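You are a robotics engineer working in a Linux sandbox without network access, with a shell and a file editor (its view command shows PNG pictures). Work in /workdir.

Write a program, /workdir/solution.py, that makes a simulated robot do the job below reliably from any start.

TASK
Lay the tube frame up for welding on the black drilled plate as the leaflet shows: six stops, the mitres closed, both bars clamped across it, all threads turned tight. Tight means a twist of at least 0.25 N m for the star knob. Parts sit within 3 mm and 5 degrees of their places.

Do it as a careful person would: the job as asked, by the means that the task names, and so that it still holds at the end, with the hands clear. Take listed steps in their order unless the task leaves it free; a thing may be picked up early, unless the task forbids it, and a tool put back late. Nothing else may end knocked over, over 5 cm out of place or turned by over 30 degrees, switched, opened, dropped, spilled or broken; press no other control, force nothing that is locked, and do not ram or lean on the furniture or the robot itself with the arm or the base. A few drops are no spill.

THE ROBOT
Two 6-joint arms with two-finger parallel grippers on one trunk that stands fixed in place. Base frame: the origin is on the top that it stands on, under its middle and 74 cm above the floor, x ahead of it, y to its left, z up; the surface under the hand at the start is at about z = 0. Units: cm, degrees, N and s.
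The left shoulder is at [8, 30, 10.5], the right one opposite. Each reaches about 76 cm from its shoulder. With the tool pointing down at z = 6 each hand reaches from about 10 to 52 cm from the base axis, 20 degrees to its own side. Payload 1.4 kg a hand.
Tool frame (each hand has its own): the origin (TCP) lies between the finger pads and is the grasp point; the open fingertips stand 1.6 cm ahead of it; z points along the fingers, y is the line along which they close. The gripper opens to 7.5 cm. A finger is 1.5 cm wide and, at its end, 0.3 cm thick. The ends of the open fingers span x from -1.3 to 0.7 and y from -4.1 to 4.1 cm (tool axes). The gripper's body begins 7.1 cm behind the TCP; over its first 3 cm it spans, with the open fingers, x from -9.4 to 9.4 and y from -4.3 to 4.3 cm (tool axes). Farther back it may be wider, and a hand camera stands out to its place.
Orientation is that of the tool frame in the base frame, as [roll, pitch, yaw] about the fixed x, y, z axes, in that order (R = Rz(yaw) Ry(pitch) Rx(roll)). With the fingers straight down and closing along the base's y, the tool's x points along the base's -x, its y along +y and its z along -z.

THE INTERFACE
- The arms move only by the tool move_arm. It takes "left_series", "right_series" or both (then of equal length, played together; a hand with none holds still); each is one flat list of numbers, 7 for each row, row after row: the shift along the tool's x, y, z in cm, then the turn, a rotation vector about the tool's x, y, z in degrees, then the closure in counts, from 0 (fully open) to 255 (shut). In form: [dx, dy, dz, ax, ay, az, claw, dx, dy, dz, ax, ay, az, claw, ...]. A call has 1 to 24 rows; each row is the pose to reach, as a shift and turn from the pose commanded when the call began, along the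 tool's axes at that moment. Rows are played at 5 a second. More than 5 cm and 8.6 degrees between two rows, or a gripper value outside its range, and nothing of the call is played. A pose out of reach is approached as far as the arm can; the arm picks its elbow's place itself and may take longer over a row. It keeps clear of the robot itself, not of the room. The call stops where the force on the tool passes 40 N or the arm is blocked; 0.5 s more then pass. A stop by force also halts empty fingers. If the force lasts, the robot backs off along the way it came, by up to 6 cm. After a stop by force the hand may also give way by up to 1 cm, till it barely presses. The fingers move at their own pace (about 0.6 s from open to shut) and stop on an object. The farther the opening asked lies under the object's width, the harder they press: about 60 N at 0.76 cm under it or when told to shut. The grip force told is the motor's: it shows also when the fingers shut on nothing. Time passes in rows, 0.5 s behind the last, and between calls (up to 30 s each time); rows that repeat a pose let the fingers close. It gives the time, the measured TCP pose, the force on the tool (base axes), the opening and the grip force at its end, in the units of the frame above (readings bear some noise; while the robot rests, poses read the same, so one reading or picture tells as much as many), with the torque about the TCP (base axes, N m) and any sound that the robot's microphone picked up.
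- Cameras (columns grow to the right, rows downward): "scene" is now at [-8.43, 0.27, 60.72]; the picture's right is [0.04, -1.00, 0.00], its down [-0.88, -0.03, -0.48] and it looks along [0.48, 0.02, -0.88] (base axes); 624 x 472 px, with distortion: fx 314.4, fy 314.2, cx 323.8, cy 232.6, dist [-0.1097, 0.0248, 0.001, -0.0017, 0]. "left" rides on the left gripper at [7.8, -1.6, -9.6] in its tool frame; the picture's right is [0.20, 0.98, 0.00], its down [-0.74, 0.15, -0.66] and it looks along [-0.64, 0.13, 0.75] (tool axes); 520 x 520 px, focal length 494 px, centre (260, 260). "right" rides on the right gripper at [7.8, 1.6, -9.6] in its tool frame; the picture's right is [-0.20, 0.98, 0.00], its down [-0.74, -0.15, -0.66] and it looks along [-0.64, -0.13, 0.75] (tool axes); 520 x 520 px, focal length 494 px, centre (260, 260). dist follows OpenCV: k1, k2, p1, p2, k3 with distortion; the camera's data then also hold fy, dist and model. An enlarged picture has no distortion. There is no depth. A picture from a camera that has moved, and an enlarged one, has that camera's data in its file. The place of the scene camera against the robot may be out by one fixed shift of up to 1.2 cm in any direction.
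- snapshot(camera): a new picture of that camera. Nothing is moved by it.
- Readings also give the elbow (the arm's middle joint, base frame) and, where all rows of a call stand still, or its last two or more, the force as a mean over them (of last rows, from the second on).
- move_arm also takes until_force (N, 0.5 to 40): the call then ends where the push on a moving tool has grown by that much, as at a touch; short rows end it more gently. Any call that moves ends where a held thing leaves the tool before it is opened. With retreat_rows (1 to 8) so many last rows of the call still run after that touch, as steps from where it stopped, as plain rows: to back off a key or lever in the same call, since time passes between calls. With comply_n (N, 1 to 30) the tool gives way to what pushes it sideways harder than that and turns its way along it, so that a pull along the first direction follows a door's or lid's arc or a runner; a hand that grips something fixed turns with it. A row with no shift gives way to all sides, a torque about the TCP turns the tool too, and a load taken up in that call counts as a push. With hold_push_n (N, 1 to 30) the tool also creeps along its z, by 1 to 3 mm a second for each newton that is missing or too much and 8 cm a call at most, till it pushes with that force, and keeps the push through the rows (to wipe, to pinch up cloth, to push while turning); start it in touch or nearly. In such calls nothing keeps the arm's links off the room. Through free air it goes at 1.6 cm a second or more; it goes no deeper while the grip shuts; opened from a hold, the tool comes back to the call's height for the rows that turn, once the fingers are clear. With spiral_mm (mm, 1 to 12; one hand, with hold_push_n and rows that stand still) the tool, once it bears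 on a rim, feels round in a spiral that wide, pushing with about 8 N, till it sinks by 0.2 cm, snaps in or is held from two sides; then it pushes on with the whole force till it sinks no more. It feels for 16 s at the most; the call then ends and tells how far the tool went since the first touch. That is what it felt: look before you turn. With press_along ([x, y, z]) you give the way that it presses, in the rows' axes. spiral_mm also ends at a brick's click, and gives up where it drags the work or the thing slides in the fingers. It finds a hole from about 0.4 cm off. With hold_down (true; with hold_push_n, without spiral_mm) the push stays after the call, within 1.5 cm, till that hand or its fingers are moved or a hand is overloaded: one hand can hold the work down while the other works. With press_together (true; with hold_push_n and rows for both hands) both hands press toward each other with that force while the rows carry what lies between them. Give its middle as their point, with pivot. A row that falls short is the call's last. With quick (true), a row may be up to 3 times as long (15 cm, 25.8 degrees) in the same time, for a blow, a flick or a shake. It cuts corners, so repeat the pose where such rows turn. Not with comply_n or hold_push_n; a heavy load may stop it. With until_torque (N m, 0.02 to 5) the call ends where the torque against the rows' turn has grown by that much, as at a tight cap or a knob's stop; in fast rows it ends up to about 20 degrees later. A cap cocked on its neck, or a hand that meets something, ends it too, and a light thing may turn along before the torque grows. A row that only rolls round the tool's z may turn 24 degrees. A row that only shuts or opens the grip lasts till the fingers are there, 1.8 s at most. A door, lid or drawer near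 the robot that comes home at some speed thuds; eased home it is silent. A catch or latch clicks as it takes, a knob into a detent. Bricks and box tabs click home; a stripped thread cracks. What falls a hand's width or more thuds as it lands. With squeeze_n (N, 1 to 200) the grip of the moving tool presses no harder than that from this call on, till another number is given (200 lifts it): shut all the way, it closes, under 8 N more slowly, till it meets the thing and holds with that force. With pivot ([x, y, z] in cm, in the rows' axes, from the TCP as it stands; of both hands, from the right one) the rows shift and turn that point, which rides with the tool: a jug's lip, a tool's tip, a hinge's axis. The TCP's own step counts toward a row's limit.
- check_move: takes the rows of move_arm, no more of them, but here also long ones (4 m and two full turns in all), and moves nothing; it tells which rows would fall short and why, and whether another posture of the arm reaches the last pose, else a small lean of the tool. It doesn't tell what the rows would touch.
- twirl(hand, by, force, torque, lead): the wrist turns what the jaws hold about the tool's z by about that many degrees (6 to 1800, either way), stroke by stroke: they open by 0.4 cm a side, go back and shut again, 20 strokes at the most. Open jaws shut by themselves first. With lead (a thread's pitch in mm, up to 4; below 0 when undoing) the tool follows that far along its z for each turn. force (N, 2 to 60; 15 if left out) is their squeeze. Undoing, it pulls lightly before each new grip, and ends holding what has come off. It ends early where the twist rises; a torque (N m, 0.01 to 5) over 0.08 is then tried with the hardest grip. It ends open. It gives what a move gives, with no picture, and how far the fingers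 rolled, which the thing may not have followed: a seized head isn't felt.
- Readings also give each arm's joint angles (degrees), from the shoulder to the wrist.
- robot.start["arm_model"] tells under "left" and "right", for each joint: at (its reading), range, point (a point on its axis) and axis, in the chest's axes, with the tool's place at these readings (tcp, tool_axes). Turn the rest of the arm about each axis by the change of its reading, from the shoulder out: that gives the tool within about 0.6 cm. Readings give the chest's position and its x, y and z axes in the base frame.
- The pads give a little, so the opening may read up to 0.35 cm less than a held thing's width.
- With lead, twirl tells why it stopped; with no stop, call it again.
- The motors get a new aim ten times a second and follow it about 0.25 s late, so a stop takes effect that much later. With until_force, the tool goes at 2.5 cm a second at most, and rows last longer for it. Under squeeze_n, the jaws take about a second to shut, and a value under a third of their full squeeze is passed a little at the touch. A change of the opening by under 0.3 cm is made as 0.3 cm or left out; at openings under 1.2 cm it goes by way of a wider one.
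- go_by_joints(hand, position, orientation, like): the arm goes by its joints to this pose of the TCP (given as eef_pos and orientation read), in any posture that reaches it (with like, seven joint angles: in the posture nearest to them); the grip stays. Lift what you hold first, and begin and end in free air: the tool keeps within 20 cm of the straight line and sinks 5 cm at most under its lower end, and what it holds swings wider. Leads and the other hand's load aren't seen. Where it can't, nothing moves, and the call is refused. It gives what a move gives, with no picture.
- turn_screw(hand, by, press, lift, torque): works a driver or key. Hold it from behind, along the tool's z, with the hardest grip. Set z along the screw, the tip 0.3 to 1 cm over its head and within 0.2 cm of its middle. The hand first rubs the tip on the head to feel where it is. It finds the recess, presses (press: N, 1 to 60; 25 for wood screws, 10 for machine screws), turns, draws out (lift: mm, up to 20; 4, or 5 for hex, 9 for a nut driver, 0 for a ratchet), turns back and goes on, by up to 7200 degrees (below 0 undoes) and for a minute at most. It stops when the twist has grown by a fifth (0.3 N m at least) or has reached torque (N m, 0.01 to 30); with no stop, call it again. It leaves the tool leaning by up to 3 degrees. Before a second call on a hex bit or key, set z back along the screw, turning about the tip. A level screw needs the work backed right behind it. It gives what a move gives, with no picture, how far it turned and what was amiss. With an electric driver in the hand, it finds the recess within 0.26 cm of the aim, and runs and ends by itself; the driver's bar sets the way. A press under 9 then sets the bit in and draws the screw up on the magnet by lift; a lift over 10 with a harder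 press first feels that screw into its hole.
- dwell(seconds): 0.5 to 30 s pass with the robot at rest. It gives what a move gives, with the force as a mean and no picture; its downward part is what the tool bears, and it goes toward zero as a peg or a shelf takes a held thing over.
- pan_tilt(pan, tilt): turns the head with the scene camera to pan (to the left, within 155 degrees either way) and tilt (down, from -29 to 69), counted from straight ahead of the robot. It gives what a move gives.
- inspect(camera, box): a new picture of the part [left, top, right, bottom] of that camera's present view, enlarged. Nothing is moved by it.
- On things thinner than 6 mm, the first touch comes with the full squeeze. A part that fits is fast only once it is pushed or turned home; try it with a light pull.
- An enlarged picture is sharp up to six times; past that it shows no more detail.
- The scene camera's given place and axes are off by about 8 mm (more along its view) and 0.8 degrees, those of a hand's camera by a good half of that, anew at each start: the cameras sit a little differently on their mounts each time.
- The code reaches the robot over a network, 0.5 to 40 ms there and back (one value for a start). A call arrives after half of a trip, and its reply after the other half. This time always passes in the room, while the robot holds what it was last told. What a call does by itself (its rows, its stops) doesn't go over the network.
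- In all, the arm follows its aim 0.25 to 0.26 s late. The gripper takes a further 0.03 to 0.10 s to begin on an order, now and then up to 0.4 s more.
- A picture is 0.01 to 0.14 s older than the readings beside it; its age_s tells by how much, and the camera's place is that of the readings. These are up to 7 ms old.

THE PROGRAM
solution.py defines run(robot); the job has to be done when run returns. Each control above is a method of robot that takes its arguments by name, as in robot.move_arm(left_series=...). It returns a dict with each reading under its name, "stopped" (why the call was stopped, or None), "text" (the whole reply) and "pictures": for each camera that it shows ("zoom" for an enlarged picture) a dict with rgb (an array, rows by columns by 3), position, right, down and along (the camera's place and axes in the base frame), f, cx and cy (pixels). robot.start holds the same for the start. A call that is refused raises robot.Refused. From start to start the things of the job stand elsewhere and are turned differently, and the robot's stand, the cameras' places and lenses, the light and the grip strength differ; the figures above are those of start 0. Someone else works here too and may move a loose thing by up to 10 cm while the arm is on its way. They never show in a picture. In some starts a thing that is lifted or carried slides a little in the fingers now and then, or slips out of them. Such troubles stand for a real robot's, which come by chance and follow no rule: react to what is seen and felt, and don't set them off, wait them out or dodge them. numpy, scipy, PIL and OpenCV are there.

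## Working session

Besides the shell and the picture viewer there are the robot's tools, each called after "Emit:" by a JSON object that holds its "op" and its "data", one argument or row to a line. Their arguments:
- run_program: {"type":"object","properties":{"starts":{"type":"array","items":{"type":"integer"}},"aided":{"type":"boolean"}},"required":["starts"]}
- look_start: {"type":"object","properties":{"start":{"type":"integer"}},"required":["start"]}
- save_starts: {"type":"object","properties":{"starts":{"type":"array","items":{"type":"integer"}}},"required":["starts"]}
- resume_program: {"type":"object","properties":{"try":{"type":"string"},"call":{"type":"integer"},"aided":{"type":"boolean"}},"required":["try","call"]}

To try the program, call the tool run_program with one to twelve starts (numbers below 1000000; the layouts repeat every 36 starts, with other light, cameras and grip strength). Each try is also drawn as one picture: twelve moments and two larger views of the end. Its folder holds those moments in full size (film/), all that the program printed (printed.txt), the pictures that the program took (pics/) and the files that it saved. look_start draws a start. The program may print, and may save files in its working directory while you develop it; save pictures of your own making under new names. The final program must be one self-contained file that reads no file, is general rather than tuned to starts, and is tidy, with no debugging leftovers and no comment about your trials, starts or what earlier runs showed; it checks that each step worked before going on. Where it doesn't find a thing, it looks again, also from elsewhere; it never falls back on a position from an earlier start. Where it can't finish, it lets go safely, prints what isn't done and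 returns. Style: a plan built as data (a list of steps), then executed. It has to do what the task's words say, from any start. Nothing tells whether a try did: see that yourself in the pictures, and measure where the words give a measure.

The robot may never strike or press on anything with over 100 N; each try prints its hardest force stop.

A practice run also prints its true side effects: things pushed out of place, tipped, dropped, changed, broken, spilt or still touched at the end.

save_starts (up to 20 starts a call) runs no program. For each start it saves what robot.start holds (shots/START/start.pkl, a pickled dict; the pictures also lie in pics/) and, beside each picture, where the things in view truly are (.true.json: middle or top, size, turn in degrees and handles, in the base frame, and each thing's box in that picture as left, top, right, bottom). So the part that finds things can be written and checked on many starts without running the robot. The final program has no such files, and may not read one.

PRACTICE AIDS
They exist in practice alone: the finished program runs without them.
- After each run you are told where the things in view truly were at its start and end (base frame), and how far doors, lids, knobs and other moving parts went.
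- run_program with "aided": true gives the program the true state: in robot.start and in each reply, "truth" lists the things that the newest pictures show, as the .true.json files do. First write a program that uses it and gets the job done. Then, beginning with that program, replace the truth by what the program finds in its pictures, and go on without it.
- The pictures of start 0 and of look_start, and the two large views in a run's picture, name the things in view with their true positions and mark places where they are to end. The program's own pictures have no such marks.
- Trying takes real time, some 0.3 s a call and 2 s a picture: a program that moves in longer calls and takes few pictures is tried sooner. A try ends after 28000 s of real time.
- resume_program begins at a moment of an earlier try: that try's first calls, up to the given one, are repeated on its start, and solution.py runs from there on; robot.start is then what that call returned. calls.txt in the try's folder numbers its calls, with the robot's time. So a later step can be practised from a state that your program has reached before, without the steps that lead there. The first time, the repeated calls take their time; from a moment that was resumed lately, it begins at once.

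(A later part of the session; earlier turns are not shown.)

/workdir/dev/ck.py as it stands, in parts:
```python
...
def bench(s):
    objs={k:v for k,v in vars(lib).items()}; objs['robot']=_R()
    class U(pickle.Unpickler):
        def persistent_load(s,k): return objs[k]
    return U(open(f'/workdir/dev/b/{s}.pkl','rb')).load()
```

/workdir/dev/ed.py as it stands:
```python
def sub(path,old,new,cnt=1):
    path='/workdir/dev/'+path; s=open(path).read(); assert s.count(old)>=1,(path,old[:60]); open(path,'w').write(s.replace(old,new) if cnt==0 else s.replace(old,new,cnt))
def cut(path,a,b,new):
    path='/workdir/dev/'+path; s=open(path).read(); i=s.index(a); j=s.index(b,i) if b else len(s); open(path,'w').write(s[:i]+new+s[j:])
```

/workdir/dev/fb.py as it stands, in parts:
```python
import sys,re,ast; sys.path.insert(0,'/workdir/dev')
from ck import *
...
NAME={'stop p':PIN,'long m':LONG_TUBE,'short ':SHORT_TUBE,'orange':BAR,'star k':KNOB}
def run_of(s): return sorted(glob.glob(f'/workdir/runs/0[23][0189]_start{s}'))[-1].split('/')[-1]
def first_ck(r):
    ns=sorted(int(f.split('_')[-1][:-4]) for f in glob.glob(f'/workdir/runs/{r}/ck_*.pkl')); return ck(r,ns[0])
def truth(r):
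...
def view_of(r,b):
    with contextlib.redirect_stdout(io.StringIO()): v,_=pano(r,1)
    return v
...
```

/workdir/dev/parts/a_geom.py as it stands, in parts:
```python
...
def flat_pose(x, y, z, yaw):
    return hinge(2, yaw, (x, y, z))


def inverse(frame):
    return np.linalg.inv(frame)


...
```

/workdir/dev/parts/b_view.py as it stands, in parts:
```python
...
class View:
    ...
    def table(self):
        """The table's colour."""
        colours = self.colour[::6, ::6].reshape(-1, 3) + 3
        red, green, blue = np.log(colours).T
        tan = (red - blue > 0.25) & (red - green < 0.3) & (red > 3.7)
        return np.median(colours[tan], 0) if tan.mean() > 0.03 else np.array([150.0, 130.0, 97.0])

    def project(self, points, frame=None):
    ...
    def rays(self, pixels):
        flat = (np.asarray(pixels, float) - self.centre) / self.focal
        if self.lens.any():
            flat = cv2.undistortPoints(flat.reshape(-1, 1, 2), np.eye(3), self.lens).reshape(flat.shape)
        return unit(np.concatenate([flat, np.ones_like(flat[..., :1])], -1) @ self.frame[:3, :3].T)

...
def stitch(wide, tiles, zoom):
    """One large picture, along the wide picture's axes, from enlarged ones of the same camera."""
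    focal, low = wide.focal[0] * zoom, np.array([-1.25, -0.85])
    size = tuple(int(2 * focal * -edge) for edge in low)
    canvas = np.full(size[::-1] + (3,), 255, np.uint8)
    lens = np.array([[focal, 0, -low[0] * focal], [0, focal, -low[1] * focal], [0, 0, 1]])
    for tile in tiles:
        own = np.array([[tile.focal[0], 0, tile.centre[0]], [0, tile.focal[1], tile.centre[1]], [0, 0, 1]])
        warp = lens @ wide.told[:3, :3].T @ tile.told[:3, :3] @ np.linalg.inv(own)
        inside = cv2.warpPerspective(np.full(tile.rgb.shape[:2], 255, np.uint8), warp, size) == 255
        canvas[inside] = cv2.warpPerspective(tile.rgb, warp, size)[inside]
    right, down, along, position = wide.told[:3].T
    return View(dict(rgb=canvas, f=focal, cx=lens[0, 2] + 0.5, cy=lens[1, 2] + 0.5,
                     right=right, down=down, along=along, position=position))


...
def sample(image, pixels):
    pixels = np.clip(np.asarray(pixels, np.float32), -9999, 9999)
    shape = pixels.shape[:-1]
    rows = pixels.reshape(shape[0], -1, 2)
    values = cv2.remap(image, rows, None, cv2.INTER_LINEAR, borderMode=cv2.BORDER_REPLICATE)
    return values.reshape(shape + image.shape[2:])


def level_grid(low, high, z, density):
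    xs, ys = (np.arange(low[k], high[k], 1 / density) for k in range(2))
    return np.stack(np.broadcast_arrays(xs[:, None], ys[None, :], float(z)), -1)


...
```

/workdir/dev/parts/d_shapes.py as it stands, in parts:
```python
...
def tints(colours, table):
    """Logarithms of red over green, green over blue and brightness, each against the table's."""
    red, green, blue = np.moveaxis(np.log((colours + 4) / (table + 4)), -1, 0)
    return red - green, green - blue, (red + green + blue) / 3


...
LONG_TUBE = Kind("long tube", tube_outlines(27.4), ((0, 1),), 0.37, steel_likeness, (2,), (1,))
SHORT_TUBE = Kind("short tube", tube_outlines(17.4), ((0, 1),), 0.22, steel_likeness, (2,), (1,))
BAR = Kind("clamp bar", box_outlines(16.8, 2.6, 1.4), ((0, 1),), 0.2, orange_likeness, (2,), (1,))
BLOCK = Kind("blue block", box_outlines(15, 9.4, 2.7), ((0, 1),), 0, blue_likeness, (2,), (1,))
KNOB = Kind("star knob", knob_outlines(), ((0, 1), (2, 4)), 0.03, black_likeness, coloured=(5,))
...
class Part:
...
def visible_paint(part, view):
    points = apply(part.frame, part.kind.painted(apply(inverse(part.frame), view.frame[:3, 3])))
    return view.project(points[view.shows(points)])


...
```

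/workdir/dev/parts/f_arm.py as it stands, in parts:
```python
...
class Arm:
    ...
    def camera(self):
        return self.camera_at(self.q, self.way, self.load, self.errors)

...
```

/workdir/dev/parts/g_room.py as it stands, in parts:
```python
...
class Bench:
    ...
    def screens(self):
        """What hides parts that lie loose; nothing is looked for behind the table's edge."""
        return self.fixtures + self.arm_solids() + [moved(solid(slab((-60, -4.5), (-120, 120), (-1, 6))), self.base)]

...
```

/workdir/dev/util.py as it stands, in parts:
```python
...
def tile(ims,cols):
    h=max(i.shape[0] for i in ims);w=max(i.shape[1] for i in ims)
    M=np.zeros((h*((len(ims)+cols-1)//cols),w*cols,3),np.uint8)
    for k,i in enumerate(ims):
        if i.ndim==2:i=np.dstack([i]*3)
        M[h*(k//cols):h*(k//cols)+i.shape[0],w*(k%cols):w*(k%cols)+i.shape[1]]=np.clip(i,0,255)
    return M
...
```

View /tmp/m.png

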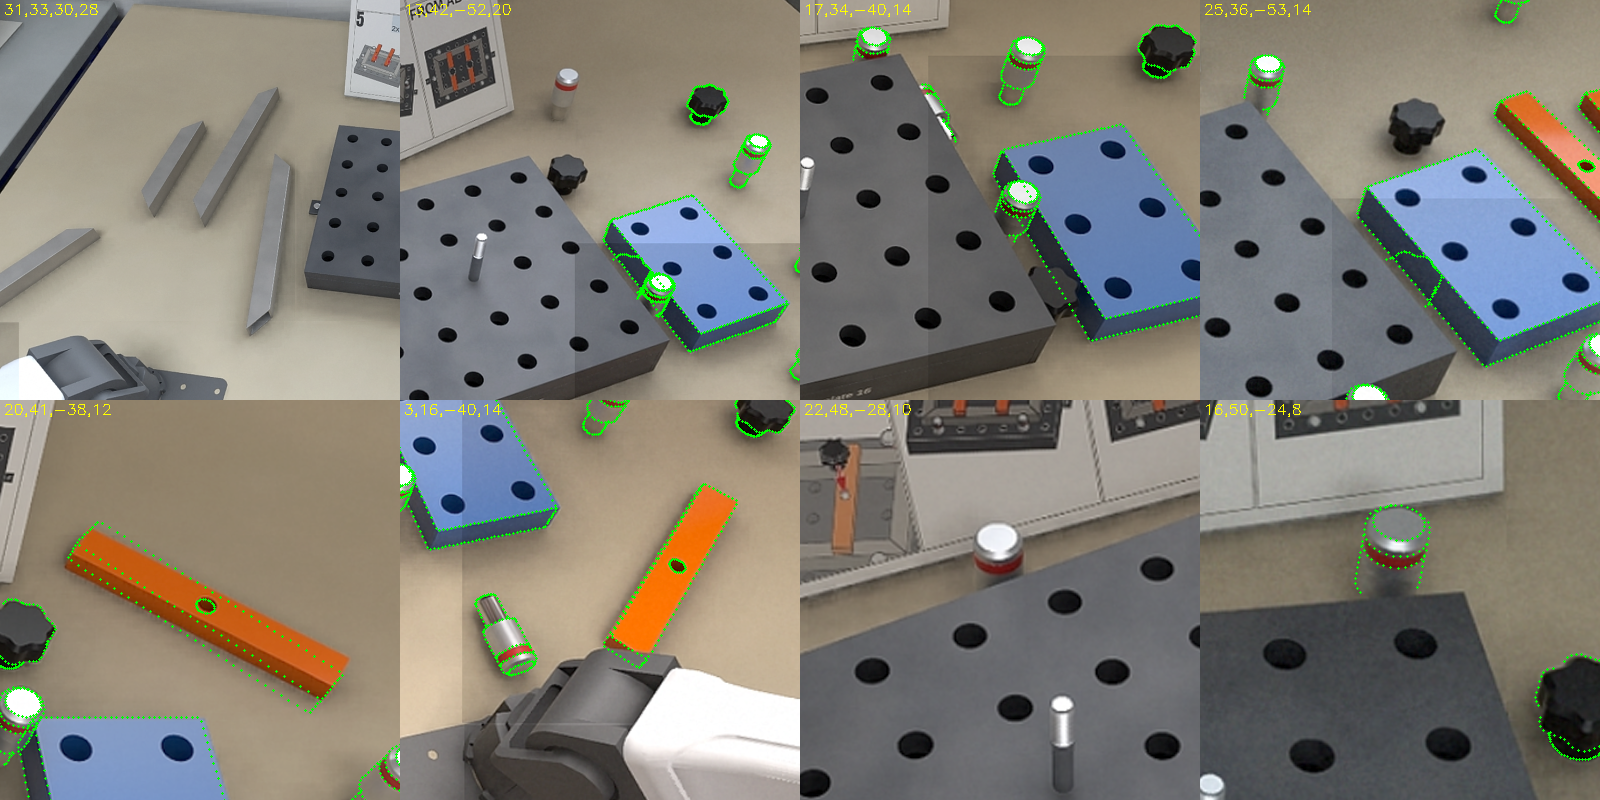

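```bash
cd /workdir/dev; cat > /tmp/e.py <<'EOF'
import sys; sys.path.insert(0,'/workdir/dev')
from ed import *
B='parts/b_view.py'
sub(B,'''        canvas[inside] = cv2.warpPerspective(tile.rgb, warp, size)[inside]
''','''        pixels = level_grid((0, 0), (tile.width, tile.height), 0, 1 / 12)[..., :2].reshape(-1, 2)
        same = wide.project(tile.frame[:3, 3] + tile.rays(pixels), tile.frame @ inverse(tile.told) @ wide.told)
        gain = np.median((sample(wide.colour, same) + 1) / (sample(tile.colour, pixels) + 1), 0)
        canvas[inside] = cv2.warpPerspective(np.clip(tile.colour_of(gain), 0, 255), warp, size)[inside]
'''.replace('np.clip(tile.colour_of(gain), 0, 255)','np.clip(tile.rgb * gain, 0, 255)'))
sub(B,'from enlarged ones of the same camera."""','from enlarged ones of the same camera, lit like it."""')
EOF
python3 /tmp/e.py; cat > /tmp/st.py <<'EOF'
import sys; sys.path.insert(0,'/workdir/dev')
from fb import *
for s in map(int,sys.argv[1:]):
    r=run_of(s); b=bench(s) if s!=1 else first_ck(r); v=view_of(r,b); v.screens=b.screens(); pickle.dump({k:x for k,x in v.__dict__.items() if k not in ('colour','grey','shade')},open(f'/workdir/dev/b/v{s}.pkl','wb'))
    out=f'{s} T{v.table.round()} '
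    parts=list(b.loose)
    if s==31: parts+=[Part(NAME[t[0]],b.base@flat_pose(t[1],t[2],0,t[4])) for t in truth(r) if 'o' in t[0][:3] and t[0][0] in 'ls' and t[0]!='stop p']
    for k in (LONG_TUBE,SHORT_TUBE,BLOCK,KNOB,BAR):
        vals=[]
        for p in parts:
            px=visible_paint(p,v) if p.kind is k else []
            if len(px): w,y,l=tints(np.median(sample(v.colour,px),0),v.table); vals.append(f'{w:.1f},{y:.1f},{l:.1f}' if k is BAR else f'{w+y:.2f},{l:.1f}')
        out+=k.name[:3]+' '+' '.join(vals)+'|'
    print(out,flush=True)
EOF
export OMP_NUM_THREADS=1 OPENBLAS_NUM_THREADS=1; (python3 /tmp/st.py $(seq 0 17) > /tmp/f1.txt 2>&1 &); python3 /tmp/st.py $(seq 18 35) > /tmp/f2.txt; sleep 5; cat /tmp/f1.txt /tmp/f2.txt | sed 's/0\././g; s/\. / /g'
```

```text
0 T[169 147 117.] lon -.16,-.2 -.16,-.2|sho -.15,-.2 -.17,-.2|blu -1.45,-.6|sta -.16,-1.7 -.19,-1.7|cla .8,1.7,-.9 .8,2.8,-1.2|
1 T[15 13 101.] lon -.15,-.4 -.19,-.3|sho -.17,-.4 -.16,-.3|blu -1.50,-.5|sta -.20,-1.9 -.16,-1.9|cla .7,.6,-.4 .8,2.8,-1.1|
2 T[153 137 113.] lon -.16,-.4 -.17,-.3|sho -.18,-.3 -.18,-.3|blu -.86,-.0|sta -.27,-1.3 -.29,-1.0|cla .5,.2,-.2 .7,.5,-.2|
3 T[184 162 132.] lon -.16,-.4 -.15,-.3|sho -.15,-.4 -.13,-.4|blu -.90,-.2|sta -.30,-1.1 -.30,-1.0|cla .8,1.3,-.9 .8,2.9,-1.2|
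4 T[137 12  98.] lon -.18,-.3 -.17,-.4|sho -.20,-.3 -.18,-.3|blu -1.12,-.4|sta -.29,-1.3 -.29,-1.4|cla .8,1.5,-.9 .7,.6,-.4|
5 T[183 163 136.] lon -.15,-.3 -.16,-.3|sho -.16,-.3 -.16,-.2|blu -1.01,-.1|sta -.26,-1.1 -.21,-1.5|cla .7,.4,-.3 .7,.7,-.4|
6 T[171 154 123.] lon -.17,-.4 -.18,-.3|sho -.18,.0 -.18,-.2|blu -.92,-.0|sta -.26,-.9 -.28,-1.4|cla .6,.3,-.2 .6,.3,-.2|
7 T[203 185 151.] lon -.16,-.3 -.16,-.3|sho -.17,-.3 -.16,-.4|blu -.95,-.1|sta -.25,-1.1 -.26,-.9|cla .5,.3,-.2 .8,1.7,-1.0|
8 T[15 132 105.] lon -.17,-.3 -.17,-.3|sho -.17,-.2 -.18,-.2|blu -1.49,-.6|sta -.22,-1.8 -.17,-1.9|cla .8,1.5,-.9 .8,1.4,-.9|
9 T[156 135 109.] lon -.15,-.3 -.15,-.2|sho -.16,-.2 -.15,-.3|blu -.85,-.1|sta -.26,-1.0 -.13,-1.9|cla .6,.3,-.2 .6,.3,-.2|
10 T[112  99  75.] lon -.18,-.4 -.18,-.3|sho -.18,-.3 -.23,-.5|blu -.97,-.2|sta -.16,-2.0 -.23,-1.7|cla .6,.3,-.3 .8,1.2,-.6|
11 T[152 137 111.] lon -.18,-.2 -.18,-.2|sho -.17,-.2 -.18,-.2|blu -1.55,-.6|sta -.23,-1.6 -.24,-1.7|cla .8,2.2,-.9 .8,1.3,-.7|
12 T[143 125  99.] lon -.20,-.1 -.19,-.3|sho -.17,-.3 -.16,-.4|blu -.95,-.2|sta -.28,-1.1 -.17,-1.8|cla .7,.6,-.4 .8,.6,-.6|
13 T[124 111  93.] lon -.29,.6 -.24,.2|sho -.22,-.2 -.21,-.1|blu -.94,.4|sta -.32,-1.1 -.77,-.8|cla .6,.8,.0 .7,1.4,-.2|
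14 T[154 137 111.] lon -.17,-.3 -.17,-.3|sho -.15,-.4 -.17,-.3|blu -.88,-.1|sta -.30,-1.2 -.29,-1.1|cla .6,.2,-.2 .6,.3,-.2|
15 T[129 117  97.] lon -.18,-.2 -.20,-.1|sho -.22,-.2 -.21,-.4|blu -1.05,-.1|sta -.30,-.9 -.23,-1.7|cla .8,1.6,-1.0 .7,.4,-.2|
16 T[115 106  87.] lon -.20,-.2 -.19,-.2|sho -.20,-.3 -.19,-.2|blu -1.58,-.5|sta -.29,-1.5 -.29,-1.5|cla .8,1.5,-.7 .8,2.6,-.9|
17 T[161 144 115.] lon -.19,-.2 -.16,-.3|sho -.17,-.4 -.17,-.3|blu -.98,-.1|sta -.26,-1.3|cla .8,3.0,-1.1 .8,2.1,-.8|
18 T[174 148 12.] lon -.15,-.4 -.15,-.4|sho -.15,-.3 -.15,-.4|blu -.84,-.1|sta -.30,-1.0 -.17,-2.0|cla .8,1.2,-.9 .7,.4,-.3|
19 T[193 176 144.] lon -.15,-.3 -.19,.2|sho -.15,-.4 -.16,-.3|blu -.91,-.2|sta -.20,-1.6 -.28,-1.1|cla .8,.8,-.7 .7,.6,-.4|
20 T[172 155 127.] lon -.15,-.4 -.16,-.4|sho -.17,-.3 -.15,-.4|blu -1.10,-.2|sta -.26,-1.6 -.30,-1.0|cla .8,2.4,-1.0 .8,1.5,-1.0|
21 T[165 15 121.] lon -.19,-.2 -.17,-.3|sho -.17,-.4 -.16,-.4|blu -.88,-.0|sta -.24,-1.7 -.30,-1.1|cla .6,.3,-.2 .7,2.9,-1.0|
22 T[158 143 118.] lon -.18,-.2 -.22,.0|sho -.17,-.4 -.15,-.4|blu -.85,-.0|sta -.27,-1.0 -.29,-1.0|cla .6,.3,-.2 .8,3.0,-1.1|
23 T[159 141 118.] lon -.17,-.2 -.14,-.3|sho -.17,-.3 -.18,-.2|blu -1.50,-.5|sta -.24,-1.6 -.21,-1.8|cla .8,1.4,-.8 .8,2.2,-.9|
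24 T[133 114  85.] lon -.18,-.2 -.20,-.2|sho -.23,-.1 -.19,-.3|blu -1.46,-.5|sta -.23,-1.4 -.20,-1.7|cla .8,1.8,-.8 .8,1.5,-.8|
25 T[12 111  92.] lon -.23,.1 -.28,.3|sho -.23,.1 -.24,.2|blu -.83,.4|sta -.70,-.9 -.35,-.6|cla .5,.2,.2 .5,.1,.2|
26 T[153 133  99.] lon -.16,-.3 -.09,-.2|sho -.17,-.2 -.17,-.2|blu -1.16,-.3|sta -.24,-1.4 -.17,-1.8|cla .7,.8,-.5 .8,2.2,-.9|
27 T[161 144 119.] lon -.19,-.2 -.16,-.3|sho -.17,-.3 -.14,-.4|blu -.89,-.1|sta -.30,-1.5 -.21,-1.7|cla .8,2.7,-1.1 .6,.2,-.3|
28 T[156 136 103.] lon -.18,-.4 -.17,-.4|sho -.20,-.1 -.18,-.4|blu -.82,-.1|sta -.30,-1.0 -.17,-1.9|cla .7,.3,-.2 .7,.4,-.2|
29 T[177 157 122.] lon -.15,-.4 -.15,-.4|sho -.17,-.3 -.16,-.2|blu -.84,-.2|sta -.17,-1.7 -.26,-1.4|cla .8,.5,-.5 .8,1.2,-.8|
30 T[144 126  95.] lon -.15,-.4 -.16,-.2|sho -.16,-.2 -.15,-.2|blu -.99,-.2|sta -.24,-1.7 -.16,-1.9|cla .7,.5,-.3 .8,1.1,-.5|
31 T[15 13  97.] lon -.36,-.1 -.33,-.1|sho -.29,-.1 -.45,.1|blu -1.43,-.2|sta -.55,-1.3 -.55,-1.5|cla .7,1.2,-.6 .7,2.8,-1.0|
32 T[151 135 107.] lon -.17,-.3 -.18,-.3|sho -.19,-.2 -.18,-.3|blu -1.48,-.6|sta -.21,-1.8 -.24,-1.8|cla .8,1.7,-.9 .8,1.6,-.9|
33 T[17 149 115.] lon -.16,-.3 -.14,-.4|sho -.14,-.5 -.17,-.3|blu -.95,-.1|sta -.24,-1.1 -.26,-1.0|cla .6,.4,-.2 .7,.5,-.2|
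34 T[154 143 114.] lon -.19,-.2 -.19,-.1|sho -.17,-.2 -.18,-.1|blu -1.46,-.5|sta -.24,-1.6 -.23,-1.5|cla .8,1.0,-.7 .8,1.4,-.7|
35 T[168 153 126.] lon -.17,-.4 -.15,-.4|sho -.16,-.5 -.18,-.2|blu -.99,-.2|sta -.29,-1.3 -.32,-1.1|cla .6,.2,-.3 .8,1.6,-1.1|
```

```bash
cd /workdir; ls; ls dev; wc -l dev/parts/* 2>/dev/null || wc -l dev/*.py; cat dev/build.sh; ls runs | tail -50
```

```text
dev
pics
runs
shots
solution.py
start0
b
body.py
build.sh
cal1.py
cal2.py
cal3.py
cal4.py
cal5.py
cal6.py
ck.py
crop.py
ed.py
exp1.py
exp10.py
exp11.py
exp12.py
exp2.py
exp3.py
exp4.py
exp5.py
exp6.py
exp7.py
exp8.py
exp9.py
expA.py
expB.py
expS.py
exph.py
fb.py
harness.py
kin0.py
lib.py
mock.py
mont.py
pano.py
parts
parts_bak1
parts_bak2
plan2.py
plansim.py
plantest.py
survlib.py
tr.py
util.py
why.py
   286 dev/parts/a_geom.py
   142 dev/parts/b_view.py
   131 dev/parts/c_plate.py
   213 dev/parts/d_shapes.py
   141 dev/parts/e_find.py
   319 dev/parts/f_arm.py
   187 dev/parts/g_room.py
   239 dev/parts/h_grips.py
   513 dev/parts/i_skills.py
   216 dev/parts/j_plan.py
  2387 total
#!/bin/bash
# usage: build.sh [experiment file]
cd /workdir/dev; cat parts/*.py $@ > ../solution.py; python3 -c "import ast;ast.parse(open('/workdir/solution.py').read())"; wc -l ../solution.py
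015_start0
016_start0
017_start0
018_start0
019_start0
020_start0
021_start0
022_start0
023_start0
024_start0
025_start0
026_start0
027_start0
028_start0
028_start1
028_start10
028_start14
028_start2
028_start3
028_start4
028_start5
028_start6
028_start7
028_start8
028_start9
029_start11
029_start12
029_start13
029_start15
029_start16
029_start17
029_start18
029_start19
029_start3
030_start20
030_start21
030_start22
030_start23
030_start24
030_start25
030_start26
030_start27
031_start28
031_start29
031_start30
031_start31
031_start32
031_start33
031_start34
031_start35
```

```bash
cd /workdir/dev; cat parts/a_geom.py parts/b_view.py
```

```text
import math
from dataclasses import dataclass
from functools import cached_property, lru_cache, partial

import cv2
import numpy as np
from scipy.optimize import linear_sum_assignment
from scipy.sparse.csgraph import dijkstra
from scipy.spatial import ConvexHull
from scipy.spatial.transform import Rotation

# ---------------------------------------------------------------- geometry

X, Y, Z = np.eye(3)


def norm(vector):
    return float(np.linalg.norm(vector))


def unit(vector):
    return vector / (np.linalg.norm(vector, axis=-1, keepdims=True) + 1e-12)


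def wrap(angle, period=360.0):
    return (angle + period / 2) % period - period / 2


def heading(vector):
    return np.degrees(np.arctan2(vector[..., 1], vector[..., 0]))


def angle_between(first, second):
    return np.degrees(np.arccos(np.clip((unit(first) * unit(second)).sum(-1), -1, 1)))


def turn(vector):
    """Rotation matrix of a rotation vector in degrees."""
    return cv2.Rodrigues(np.radians(np.asarray(vector, float)))[0]


def turn_vector(matrix):
    vectors = Rotation.from_matrix(matrix[..., :3, :3].reshape(-1, 3, 3)).as_rotvec()
    return np.degrees(vectors).reshape(matrix.shape[:-2] + (3,))


def turn_onto(first, second):
    """Shortest rotation that takes one direction onto another."""
    axis = np.cross(first, second)
    return turn(unit(axis if norm(axis) > 1e-9 else np.cross(first, (0.6, 0.8, 0))) * angle_between(first, second))


def pose(position=(0, 0, 0), rotation=None):
    result = np.eye(4)
    result[:3, 3] = position
    if rotation is not None:
        result[:3, :3] = rotation
    return result


def hinge(axis, angles, position=(0, 0, 0)):
    """Poses that are turned about x, y or z (axis 0, 1 or 2) by each of the angles."""
    angles = np.radians(angles)
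    result = np.tile(pose(position), angles.shape + (1, 1))
    a, b = (axis + 1) % 3, (axis + 2) % 3
    result[..., a, a] = result[..., b, b] = np.cos(angles)
    result[..., b, a] = np.sin(angles)
    result[..., a, b] = -np.sin(angles)
    return result


def flat_pose(x, y, z, yaw):
    return hinge(2, yaw, (x, y, z))


def inverse(frame):
    return np.linalg.inv(frame)


def apply(frame, points):
    return np.asarray(points, float) @ frame[:3, :3].T + frame[:3, 3]


def nudge(step):
    """Small motion from three shifts (cm) and three turns (degrees)."""
    return pose(step[:3], turn(step[3:6]))


def nudge_about(pivot, step):
    return pivot @ nudge(step) @ inverse(pivot)


def step_of(motion):
    return np.concatenate([motion[..., :3, 3], turn_vector(motion)], -1)


def shifted(frame, shift):
    return pose(shift) @ frame


def between(first, second, share):
    return first @ nudge(step_of(inverse(first) @ second) * share)


def gap(first, second):
    """Distance (cm) and angle (degrees) between two poses."""
    step = step_of(inverse(first) @ second)
    return norm(step[:3]), norm(step[3:])


def ring(radius, z, count):
    angles = np.arange(count) * 2 * np.pi / count
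    return np.stack([radius * np.cos(angles), radius * np.sin(angles), np.full(count, float(z))], 1)


def solve(residual, start, spread, scale, rounds=6):
    """Robust Gauss-Newton fit of parameters that are believed within spread of zero; also gives their certainty."""
    value, spread = np.array(start, float), np.asarray(spread, float)
    for _ in range(rounds):
        error = residual(value)
        slope = np.stack([(residual(value + 1e-3 * axis) - error) / 1e-3 for axis in np.eye(len(value))], 1)
        weight = 1 / (scale ** 2 + error ** 2) / (1 + (error / (3 * scale)) ** 2)
        certainty = slope.T @ (slope * weight[:, None]) + np.diag(spread ** -2.0)
        step = np.linalg.solve(certainty, slope.T @ (weight * error) + value / spread ** 2)
        value -= step
        if np.abs(step).max() < 1e-3:
            break
    return value, certainty


# ---------------------------------------------------------------- solids
# A solid is convex and is kept as its outward planes; a slab is given by its eight corners.


def slab(xs, ys, zs, top_xs=None, top_ys=None):
    """Corners of a box, whose face at the second z may have other spans."""
    spans = ((xs, ys), (top_xs or xs, top_ys or ys))
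    return np.array([[[(x, y, z) for x in span[0]] for y in span[1]] for z, span in zip(zs, spans)], float)


def skin_of(corners, spacing):
    """Points all over a slab's faces."""
    counts = [math.ceil(np.linalg.norm(np.diff(corners, axis=k), axis=3).max() / spacing) + 1 for k in range(3)]
    shares = [np.stack([1 - share, share], 1) for share in (np.linspace(0, 1, count) for count in counts)]
    outer = np.ones(counts, bool)
    outer[1:-1, 1:-1, 1:-1] = False
    return np.einsum("ia,jb,kc,abcd->ijkd", *shares, corners)[outer]


def solid(corners):
    return np.unique(ConvexHull(np.reshape(corners, (-1, 3))).equations.round(5), axis=0)


def post(radius, low, high):
    return solid([ring(radius * 1.035, z, 12) for z in (low, high)])


def moved(planes, frame):
    return planes @ inverse(frame)


def distance_to(solids, points):
    """Distance of each point from the nearest solid, negative inside; a little short near corners and far off."""
    flat = np.reshape(points, (-1, 3)).T.astype(np.float32)
    nearest = np.full(flat.shape[1], 99.0, np.float32)
    for planes in solids:
        planes = planes.astype(np.float32)
        few = planes if len(planes) < 10 else planes[[*planes[:, :3].argmax(0), *planes[:, :3].argmin(0)]]
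        distance = (few[:, :3] @ flat + few[:, 3:]).max(0)
        if few is not planes:
            close = distance < np.minimum(nearest, 5)
            distance[close] = (planes[:, :3] @ flat[:, close] + planes[:, 3:]).max(0)
        nearest = np.minimum(nearest, distance)
    return nearest.reshape(np.shape(points)[:-1])


def in_batches(function, rows, size):
    """The function's results for all the rows, worked out for so many at a time to spare memory."""
    return np.concatenate([function(rows[first:first + size]) for first in range(0, len(rows), size)])


def screened(solids, points, eye, margin):
    """Which points lie behind a solid, grown by margin, as seen from the eye."""
    hidden = np.zeros(len(points), bool)
    for planes in solids:
        start = points @ planes[:, :3].T + planes[:, 3] - margin
        rate = planes[:, :3] @ eye + planes[:, 3] - margin - start
        cross = -start / np.where(np.abs(rate) < 1e-9, 1e-9, rate)
        hidden |= np.where(rate <= -1e-9, cross, 0).max(1).clip(0) < np.where(rate > -1e-9, cross, 1).min(1).clip(None, 1)
    return hidden


# ---------------------------------------------------------------- kinematics
# Joints: pan, shoulder, elbow, wrist, swing, roll, counted alike on both arms.

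SIDES = {"left": 1, "right": -1}
ARM_FOOT = np.array([6.0, 30.0, 0.0])
SHOULDER = np.array([2.0, 0.0, 10.5])
UPPER_ARM = np.array([0.0, 0.0, 26.4])
FOREARM = np.array([24.5, 0.0, 6.0])
WRIST = np.array([0.0, 0.0, -7.4])
HAND = np.array([-4.4, 0.0, -16.63])
FINGERS_DOWN = np.diag([-1.0, 1.0, -1.0])
JOINT_AXES = (2, 1, 1, 1, 0, 2)
JOINT_ZERO = (0, 0, 90, 90, 0, 0)
JOINT_LOW = np.array([-148.0, -88.0, 20.0, -88.0, -88.0, -118.0])
JOINT_HIGH = np.array([148.0, 118.0, 175.0, 88.0, 88.0, 118.0])
LINK_MASSES = [(1, 1.47, (0, 0, 13)), (2, 0.98, (12, 0, 5)), (3, 0.47, (0, 0, -5)), (4, 0.4, (0, 0, 0)),
               (5, 0.8, (0.5, 0, -5))]
LINK_SLABS = [slab((-4, 5), (-4, 4), (0, 13.5)),
              slab((-3.5, 3.5), (-3.5, 3.5), (-3, 29.5), None, (-5, 5)),
              slab((-3.5, 27), (-3.7, 3.7), (2, 9.5)),
              slab((-3.5, 9.5), (-3.5, 3.5), (-11, 3.5), (-3.5, 4))]
GRAVITY = -9.81 * Z
FINGER_TIP = 1.6
FULL_OPENING = 7.5


def arm_foot(side):
    return ARM_FOOT * (1, SIDES[side], 1)


def links(side, q):
    """Frames of the six joints and of the tool."""
    frames = [np.eye(4)]
    for k, offset in enumerate((arm_foot(side), SHOULDER, UPPER_ARM, FOREARM, WRIST, 0 * Z)):
        frames.append(frames[-1] @ hinge(JOINT_AXES[k], np.asarray(q)[..., k] - JOINT_ZERO[k], offset))
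    return frames[1:] + [frames[-1] @ pose(HAND, FINGERS_DOWN)]


def forward(side, q):
    return links(side, q)[-1]


def joints_for(side, tool):
    """Joint angles for tool poses, elbow up; not a number where the arm is too short."""
    hand = tool @ inverse(pose(HAND, FINGERS_DOWN))
    centre = hand[..., :3, 3] - arm_foot(side)
    pan = heading(centre)
    local = hinge(2, -pan) @ hand
    pitch = np.arctan2(local[..., 0, 2], local[..., 2, 2])
    swing = -np.arcsin(np.clip(local[..., 1, 2], -1, 1))
    roll = np.arctan2(local[..., 1, 0], local[..., 1, 1])
    out = np.hypot(centre[..., 0], centre[..., 1]) - WRIST[2] * np.sin(pitch) - SHOULDER[0]
    up = centre[..., 2] - WRIST[2] * np.cos(pitch) - SHOULDER[2]
    upper, fore = norm(UPPER_ARM), norm(FOREARM)
    cosine = (out * out + up * up - upper * upper - fore * fore) / (2 * upper * fore)
    bend = np.arccos(np.where(np.abs(cosine) > 1, np.nan, cosine))
    shoulder = np.arctan2(out, up) - np.arctan2(fore * np.sin(bend), upper + fore * cosine)
    elbow = bend + math.atan2(FOREARM[2], FOREARM[0])
    return np.degrees(np.stack([np.radians(pan), shoulder, elbow, pitch + np.pi - shoulder - elbow, swing, roll], -1))


def joint_room(q):
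    """Degrees left to the nearest joint limit."""
    return np.nan_to_num(np.minimum(q - JOINT_LOW, JOINT_HIGH - q).min(-1), nan=-90.0)


def torques_of(frames, link, centre, force):
    """Torques (N m) that a force on a point of one link puts on the joints."""
    point = (frames[link][..., :3, :3] @ np.asarray(centre, float)[..., None])[..., 0] + frames[link][..., :3, 3]
    return np.stack([(np.cross(point - frame[..., :3, 3], force) * frame[..., :3, axis]).sum(-1) * (k <= link) / 100
                     for k, (frame, axis) in enumerate(zip(frames, JOINT_AXES))], -1)


def joint_loads(side, q, load):
    """Torques from the arm's weight and from a load: a point in the tool frame and the force on it."""
    frames = links(side, q)
    return (sum(torques_of(frames, link, centre, mass * GRAVITY) for link, mass, centre in LINK_MASSES)
            + torques_of(frames, 6, load[..., :3], load[..., 3:]))


def tool_pose(position, yaw, lean=0.0):
    """Fingers down, the hand camera looking toward yaw, the fingertips leaning that way."""
    return pose(position, turn(Z * yaw) @ turn(Y * -lean) @ FINGERS_DOWN)


def hand_slabs(opening):
    """The two fingers, the rails, the motor and the camera, in the tool frame."""
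    inner = opening / 2
    rails = max(4.3, inner + 2.4)
    return [slab((-0.5, 0.7), (s * inner, s * (inner + 0.35)), (FINGER_TIP, -4.3),
                 (-9.4, 0.7), (s * inner, s * (inner + 2.0))) for s in (-1, 1)] + [
        slab((-9.4, 0.7), (-rails, rails), (-8.5, -4.3)),
        slab((-7.4, -1.4), (-3, 3), (-20, -8.5)),
        slab((-1.4, 9.6), (-3, 3), (-12.6, -9.2))]

# ---------------------------------------------------------------- pictures


class View:
    """A picture; frame is its camera's pose in the frame worked in, screens are solids that may hide things."""

    def __init__(self, picture):
        self.rgb = np.asarray(picture["rgb"], np.uint8)
        self.height, self.width = self.rgb.shape[:2]
        self.focal = np.array([picture["f"], picture.get("fy", picture["f"])], float)
        self.centre = np.array([picture["cx"], picture["cy"]], float) - 0.5
        self.lens = np.array(picture.get("dist", np.zeros(5)), float)
        axes = np.array([picture["right"], picture["down"], picture["along"]], float).T
        self.told = pose(picture["position"], Rotation.from_matrix(axes).as_matrix())
        self.frame = self.told
        self.screens = []

    @cached_property
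    def colour(self):
        return cv2.GaussianBlur(self.rgb.astype(np.float32), (0, 0), 0.8)

    @cached_property
    def grey(self):
        return self.colour.mean(2)

    @cached_property
    def shade(self):
        return cv2.log(self.colour + 25)

    @cached_property
    def table(self):
        """The table's colour."""
        colours = self.colour[::6, ::6].reshape(-1, 3) + 3
        red, green, blue = np.log(colours).T
        tan = (red - blue > 0.25) & (red - green < 0.3) & (red > 3.7)
        return np.median(colours[tan], 0) if tan.mean() > 0.03 else np.array([150.0, 130.0, 97.0])

    def project(self, points, frame=None):
        frame = self.frame if frame is None else frame
        local = (np.asarray(points, float) - frame[:3, 3]) @ frame[:3, :3]
        flat = local[..., :2] / np.maximum(local[..., 2:], 1e-3)
        if self.lens.any():
            k1, k2, p1, p2, _ = self.lens
            x, y = flat[..., 0], flat[..., 1]
            r2 = np.minimum(x * x + y * y, 2.5)
            scale = 1 + k1 * r2 + k2 * r2 * r2
            flat = np.stack([x * scale + 2 * p1 * x * y + p2 * (r2 + 2 * x * x),
                             y * scale + 2 * p2 * x * y + p1 * (r2 + 2 * y * y)], -1)
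        return flat * self.focal + self.centre

    def rays(self, pixels):
        flat = (np.asarray(pixels, float) - self.centre) / self.focal
        if self.lens.any():
            flat = cv2.undistortPoints(flat.reshape(-1, 1, 2), np.eye(3), self.lens).reshape(flat.shape)
        return unit(np.concatenate([flat, np.ones_like(flat[..., :1])], -1) @ self.frame[:3, :3].T)

    def on_level(self, pixels, z):
        """Where the pixels' rays meet the height z."""
        rays, eye = self.rays(pixels), self.frame[:3, 3]
        return eye + rays * (z - eye[2]) / np.minimum(rays[..., 2:], -1e-3)

    def holds(self, pixels, border=2):
        return ((pixels >= border) & (pixels < (self.width - border, self.height - border))).all(-1)

    def shows(self, points, border=3):
        ahead = (points - self.frame[:3, 3]) @ self.frame[:3, 2] > 2
        return ahead & self.holds(self.project(points), border) & ~screened(self.screens, points, self.frame[:3, 3], 0.15)

    def scale_at(self, point):
        """Pixels to the centimetre."""
        return self.focal[0] / max((point - self.frame[:3, 3]) @ self.frame[:3, 2], 1.0)


def stitch(wide, tiles, zoom):
    """One large picture, along the wide picture's axes, from enlarged ones of the same camera, lit like it."""
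    focal, low = wide.focal[0] * zoom, np.array([-1.25, -0.85])
    size = tuple(int(2 * focal * -edge) for edge in low)
    canvas = np.full(size[::-1] + (3,), 255, np.uint8)
    lens = np.array([[focal, 0, -low[0] * focal], [0, focal, -low[1] * focal], [0, 0, 1]])
    for tile in tiles:
        own = np.array([[tile.focal[0], 0, tile.centre[0]], [0, tile.focal[1], tile.centre[1]], [0, 0, 1]])
        warp = lens @ wide.told[:3, :3].T @ tile.told[:3, :3] @ np.linalg.inv(own)
        inside = cv2.warpPerspective(np.full(tile.rgb.shape[:2], 255, np.uint8), warp, size) == 255
        pixels = level_grid((0, 0), (tile.width, tile.height), 0, 1 / 12)[..., :2].reshape(-1, 2)
        same = wide.project(tile.frame[:3, 3] + tile.rays(pixels), tile.frame @ inverse(tile.told) @ wide.told)
        gain = np.median((sample(wide.colour, same) + 1) / (sample(tile.colour, pixels) + 1), 0)
        canvas[inside] = cv2.warpPerspective(np.clip(tile.rgb * gain, 0, 255), warp, size)[inside]
    right, down, along, position = wide.told[:3].T
    return View(dict(rgb=canvas, f=focal, cx=lens[0, 2] + 0.5, cy=lens[1, 2] + 0.5,
                     right=right, down=down, along=along, position=position))


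def ramp(values, low, high):
    return np.clip((values - low) / (high - low), 0, 1)


def sample(image, pixels):
    pixels = np.clip(np.asarray(pixels, np.float32), -9999, 9999)
    shape = pixels.shape[:-1]
    rows = pixels.reshape(shape[0], -1, 2)
    values = cv2.remap(image, rows, None, cv2.INTER_LINEAR, borderMode=cv2.BORDER_REPLICATE)
    return values.reshape(shape + image.shape[2:])


def level_grid(low, high, z, density):
    xs, ys = (np.arange(low[k], high[k], 1 / density) for k in range(2))
    return np.stack(np.broadcast_arrays(xs[:, None], ys[None, :], float(z)), -1)


def disc(radius):
    span = np.arange(-math.ceil(radius), math.ceil(radius) + 1)
    return np.clip(radius + 0.5 - np.hypot(span[:, None], span[None, :]), 0, 1).astype(np.float32)


def find_edges(image, pixels, normals, reach, rising=0, floor=1.0):
    """Offset along each normal of the best edge within reach, and whether there is one.

    rising: 1 where the picture must grow along the normal, -1 where it must fall, 0 for any change.
    """
    steps = np.arange(-reach - 1.0, reach + 1.01, 0.5)
    profile = sample(image, pixels[:, None] + normals[:, None] * steps[:, None])
    slope = (profile[:, 4:] - profile[:, :-4]) / 2
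    if slope.ndim == 3:
        slope = np.linalg.norm(slope, axis=2) / math.sqrt(slope.shape[2])
    else:
        rising = np.broadcast_to(rising, len(pixels))[:, None]
        slope = np.where(rising == 0, np.abs(slope), slope * rising)
    steps = steps[2:-2]
    peak = (slope[:, 1:-1] >= slope[:, :-2]) & (slope[:, 1:-1] > slope[:, 2:])
    best = (peak * slope[:, 1:-1] * (1 - 0.5 * (steps[1:-1] / reach) ** 2)).argmax(1) + 1
    row = np.arange(len(pixels))
    before, top, after = slope[row, best - 1], slope[row, best], slope[row, best + 1]
    offset = steps[best] + 0.25 * np.clip((before - after) / np.minimum(before - 2 * top + after, -1e-6), -2, 2)
    return offset, peak[row, best - 1] & (top > floor)


def normals_of(pixels, ahead, inside):
    """Unit normals of an outline at pixels, which runs on toward ahead; they point away from inside."""
    normals = unit(ahead - pixels)[:, ::-1] * (1, -1)
    return normals * np.sign(((pixels - inside) * normals).sum(1, keepdims=True) + 1e-9)
```

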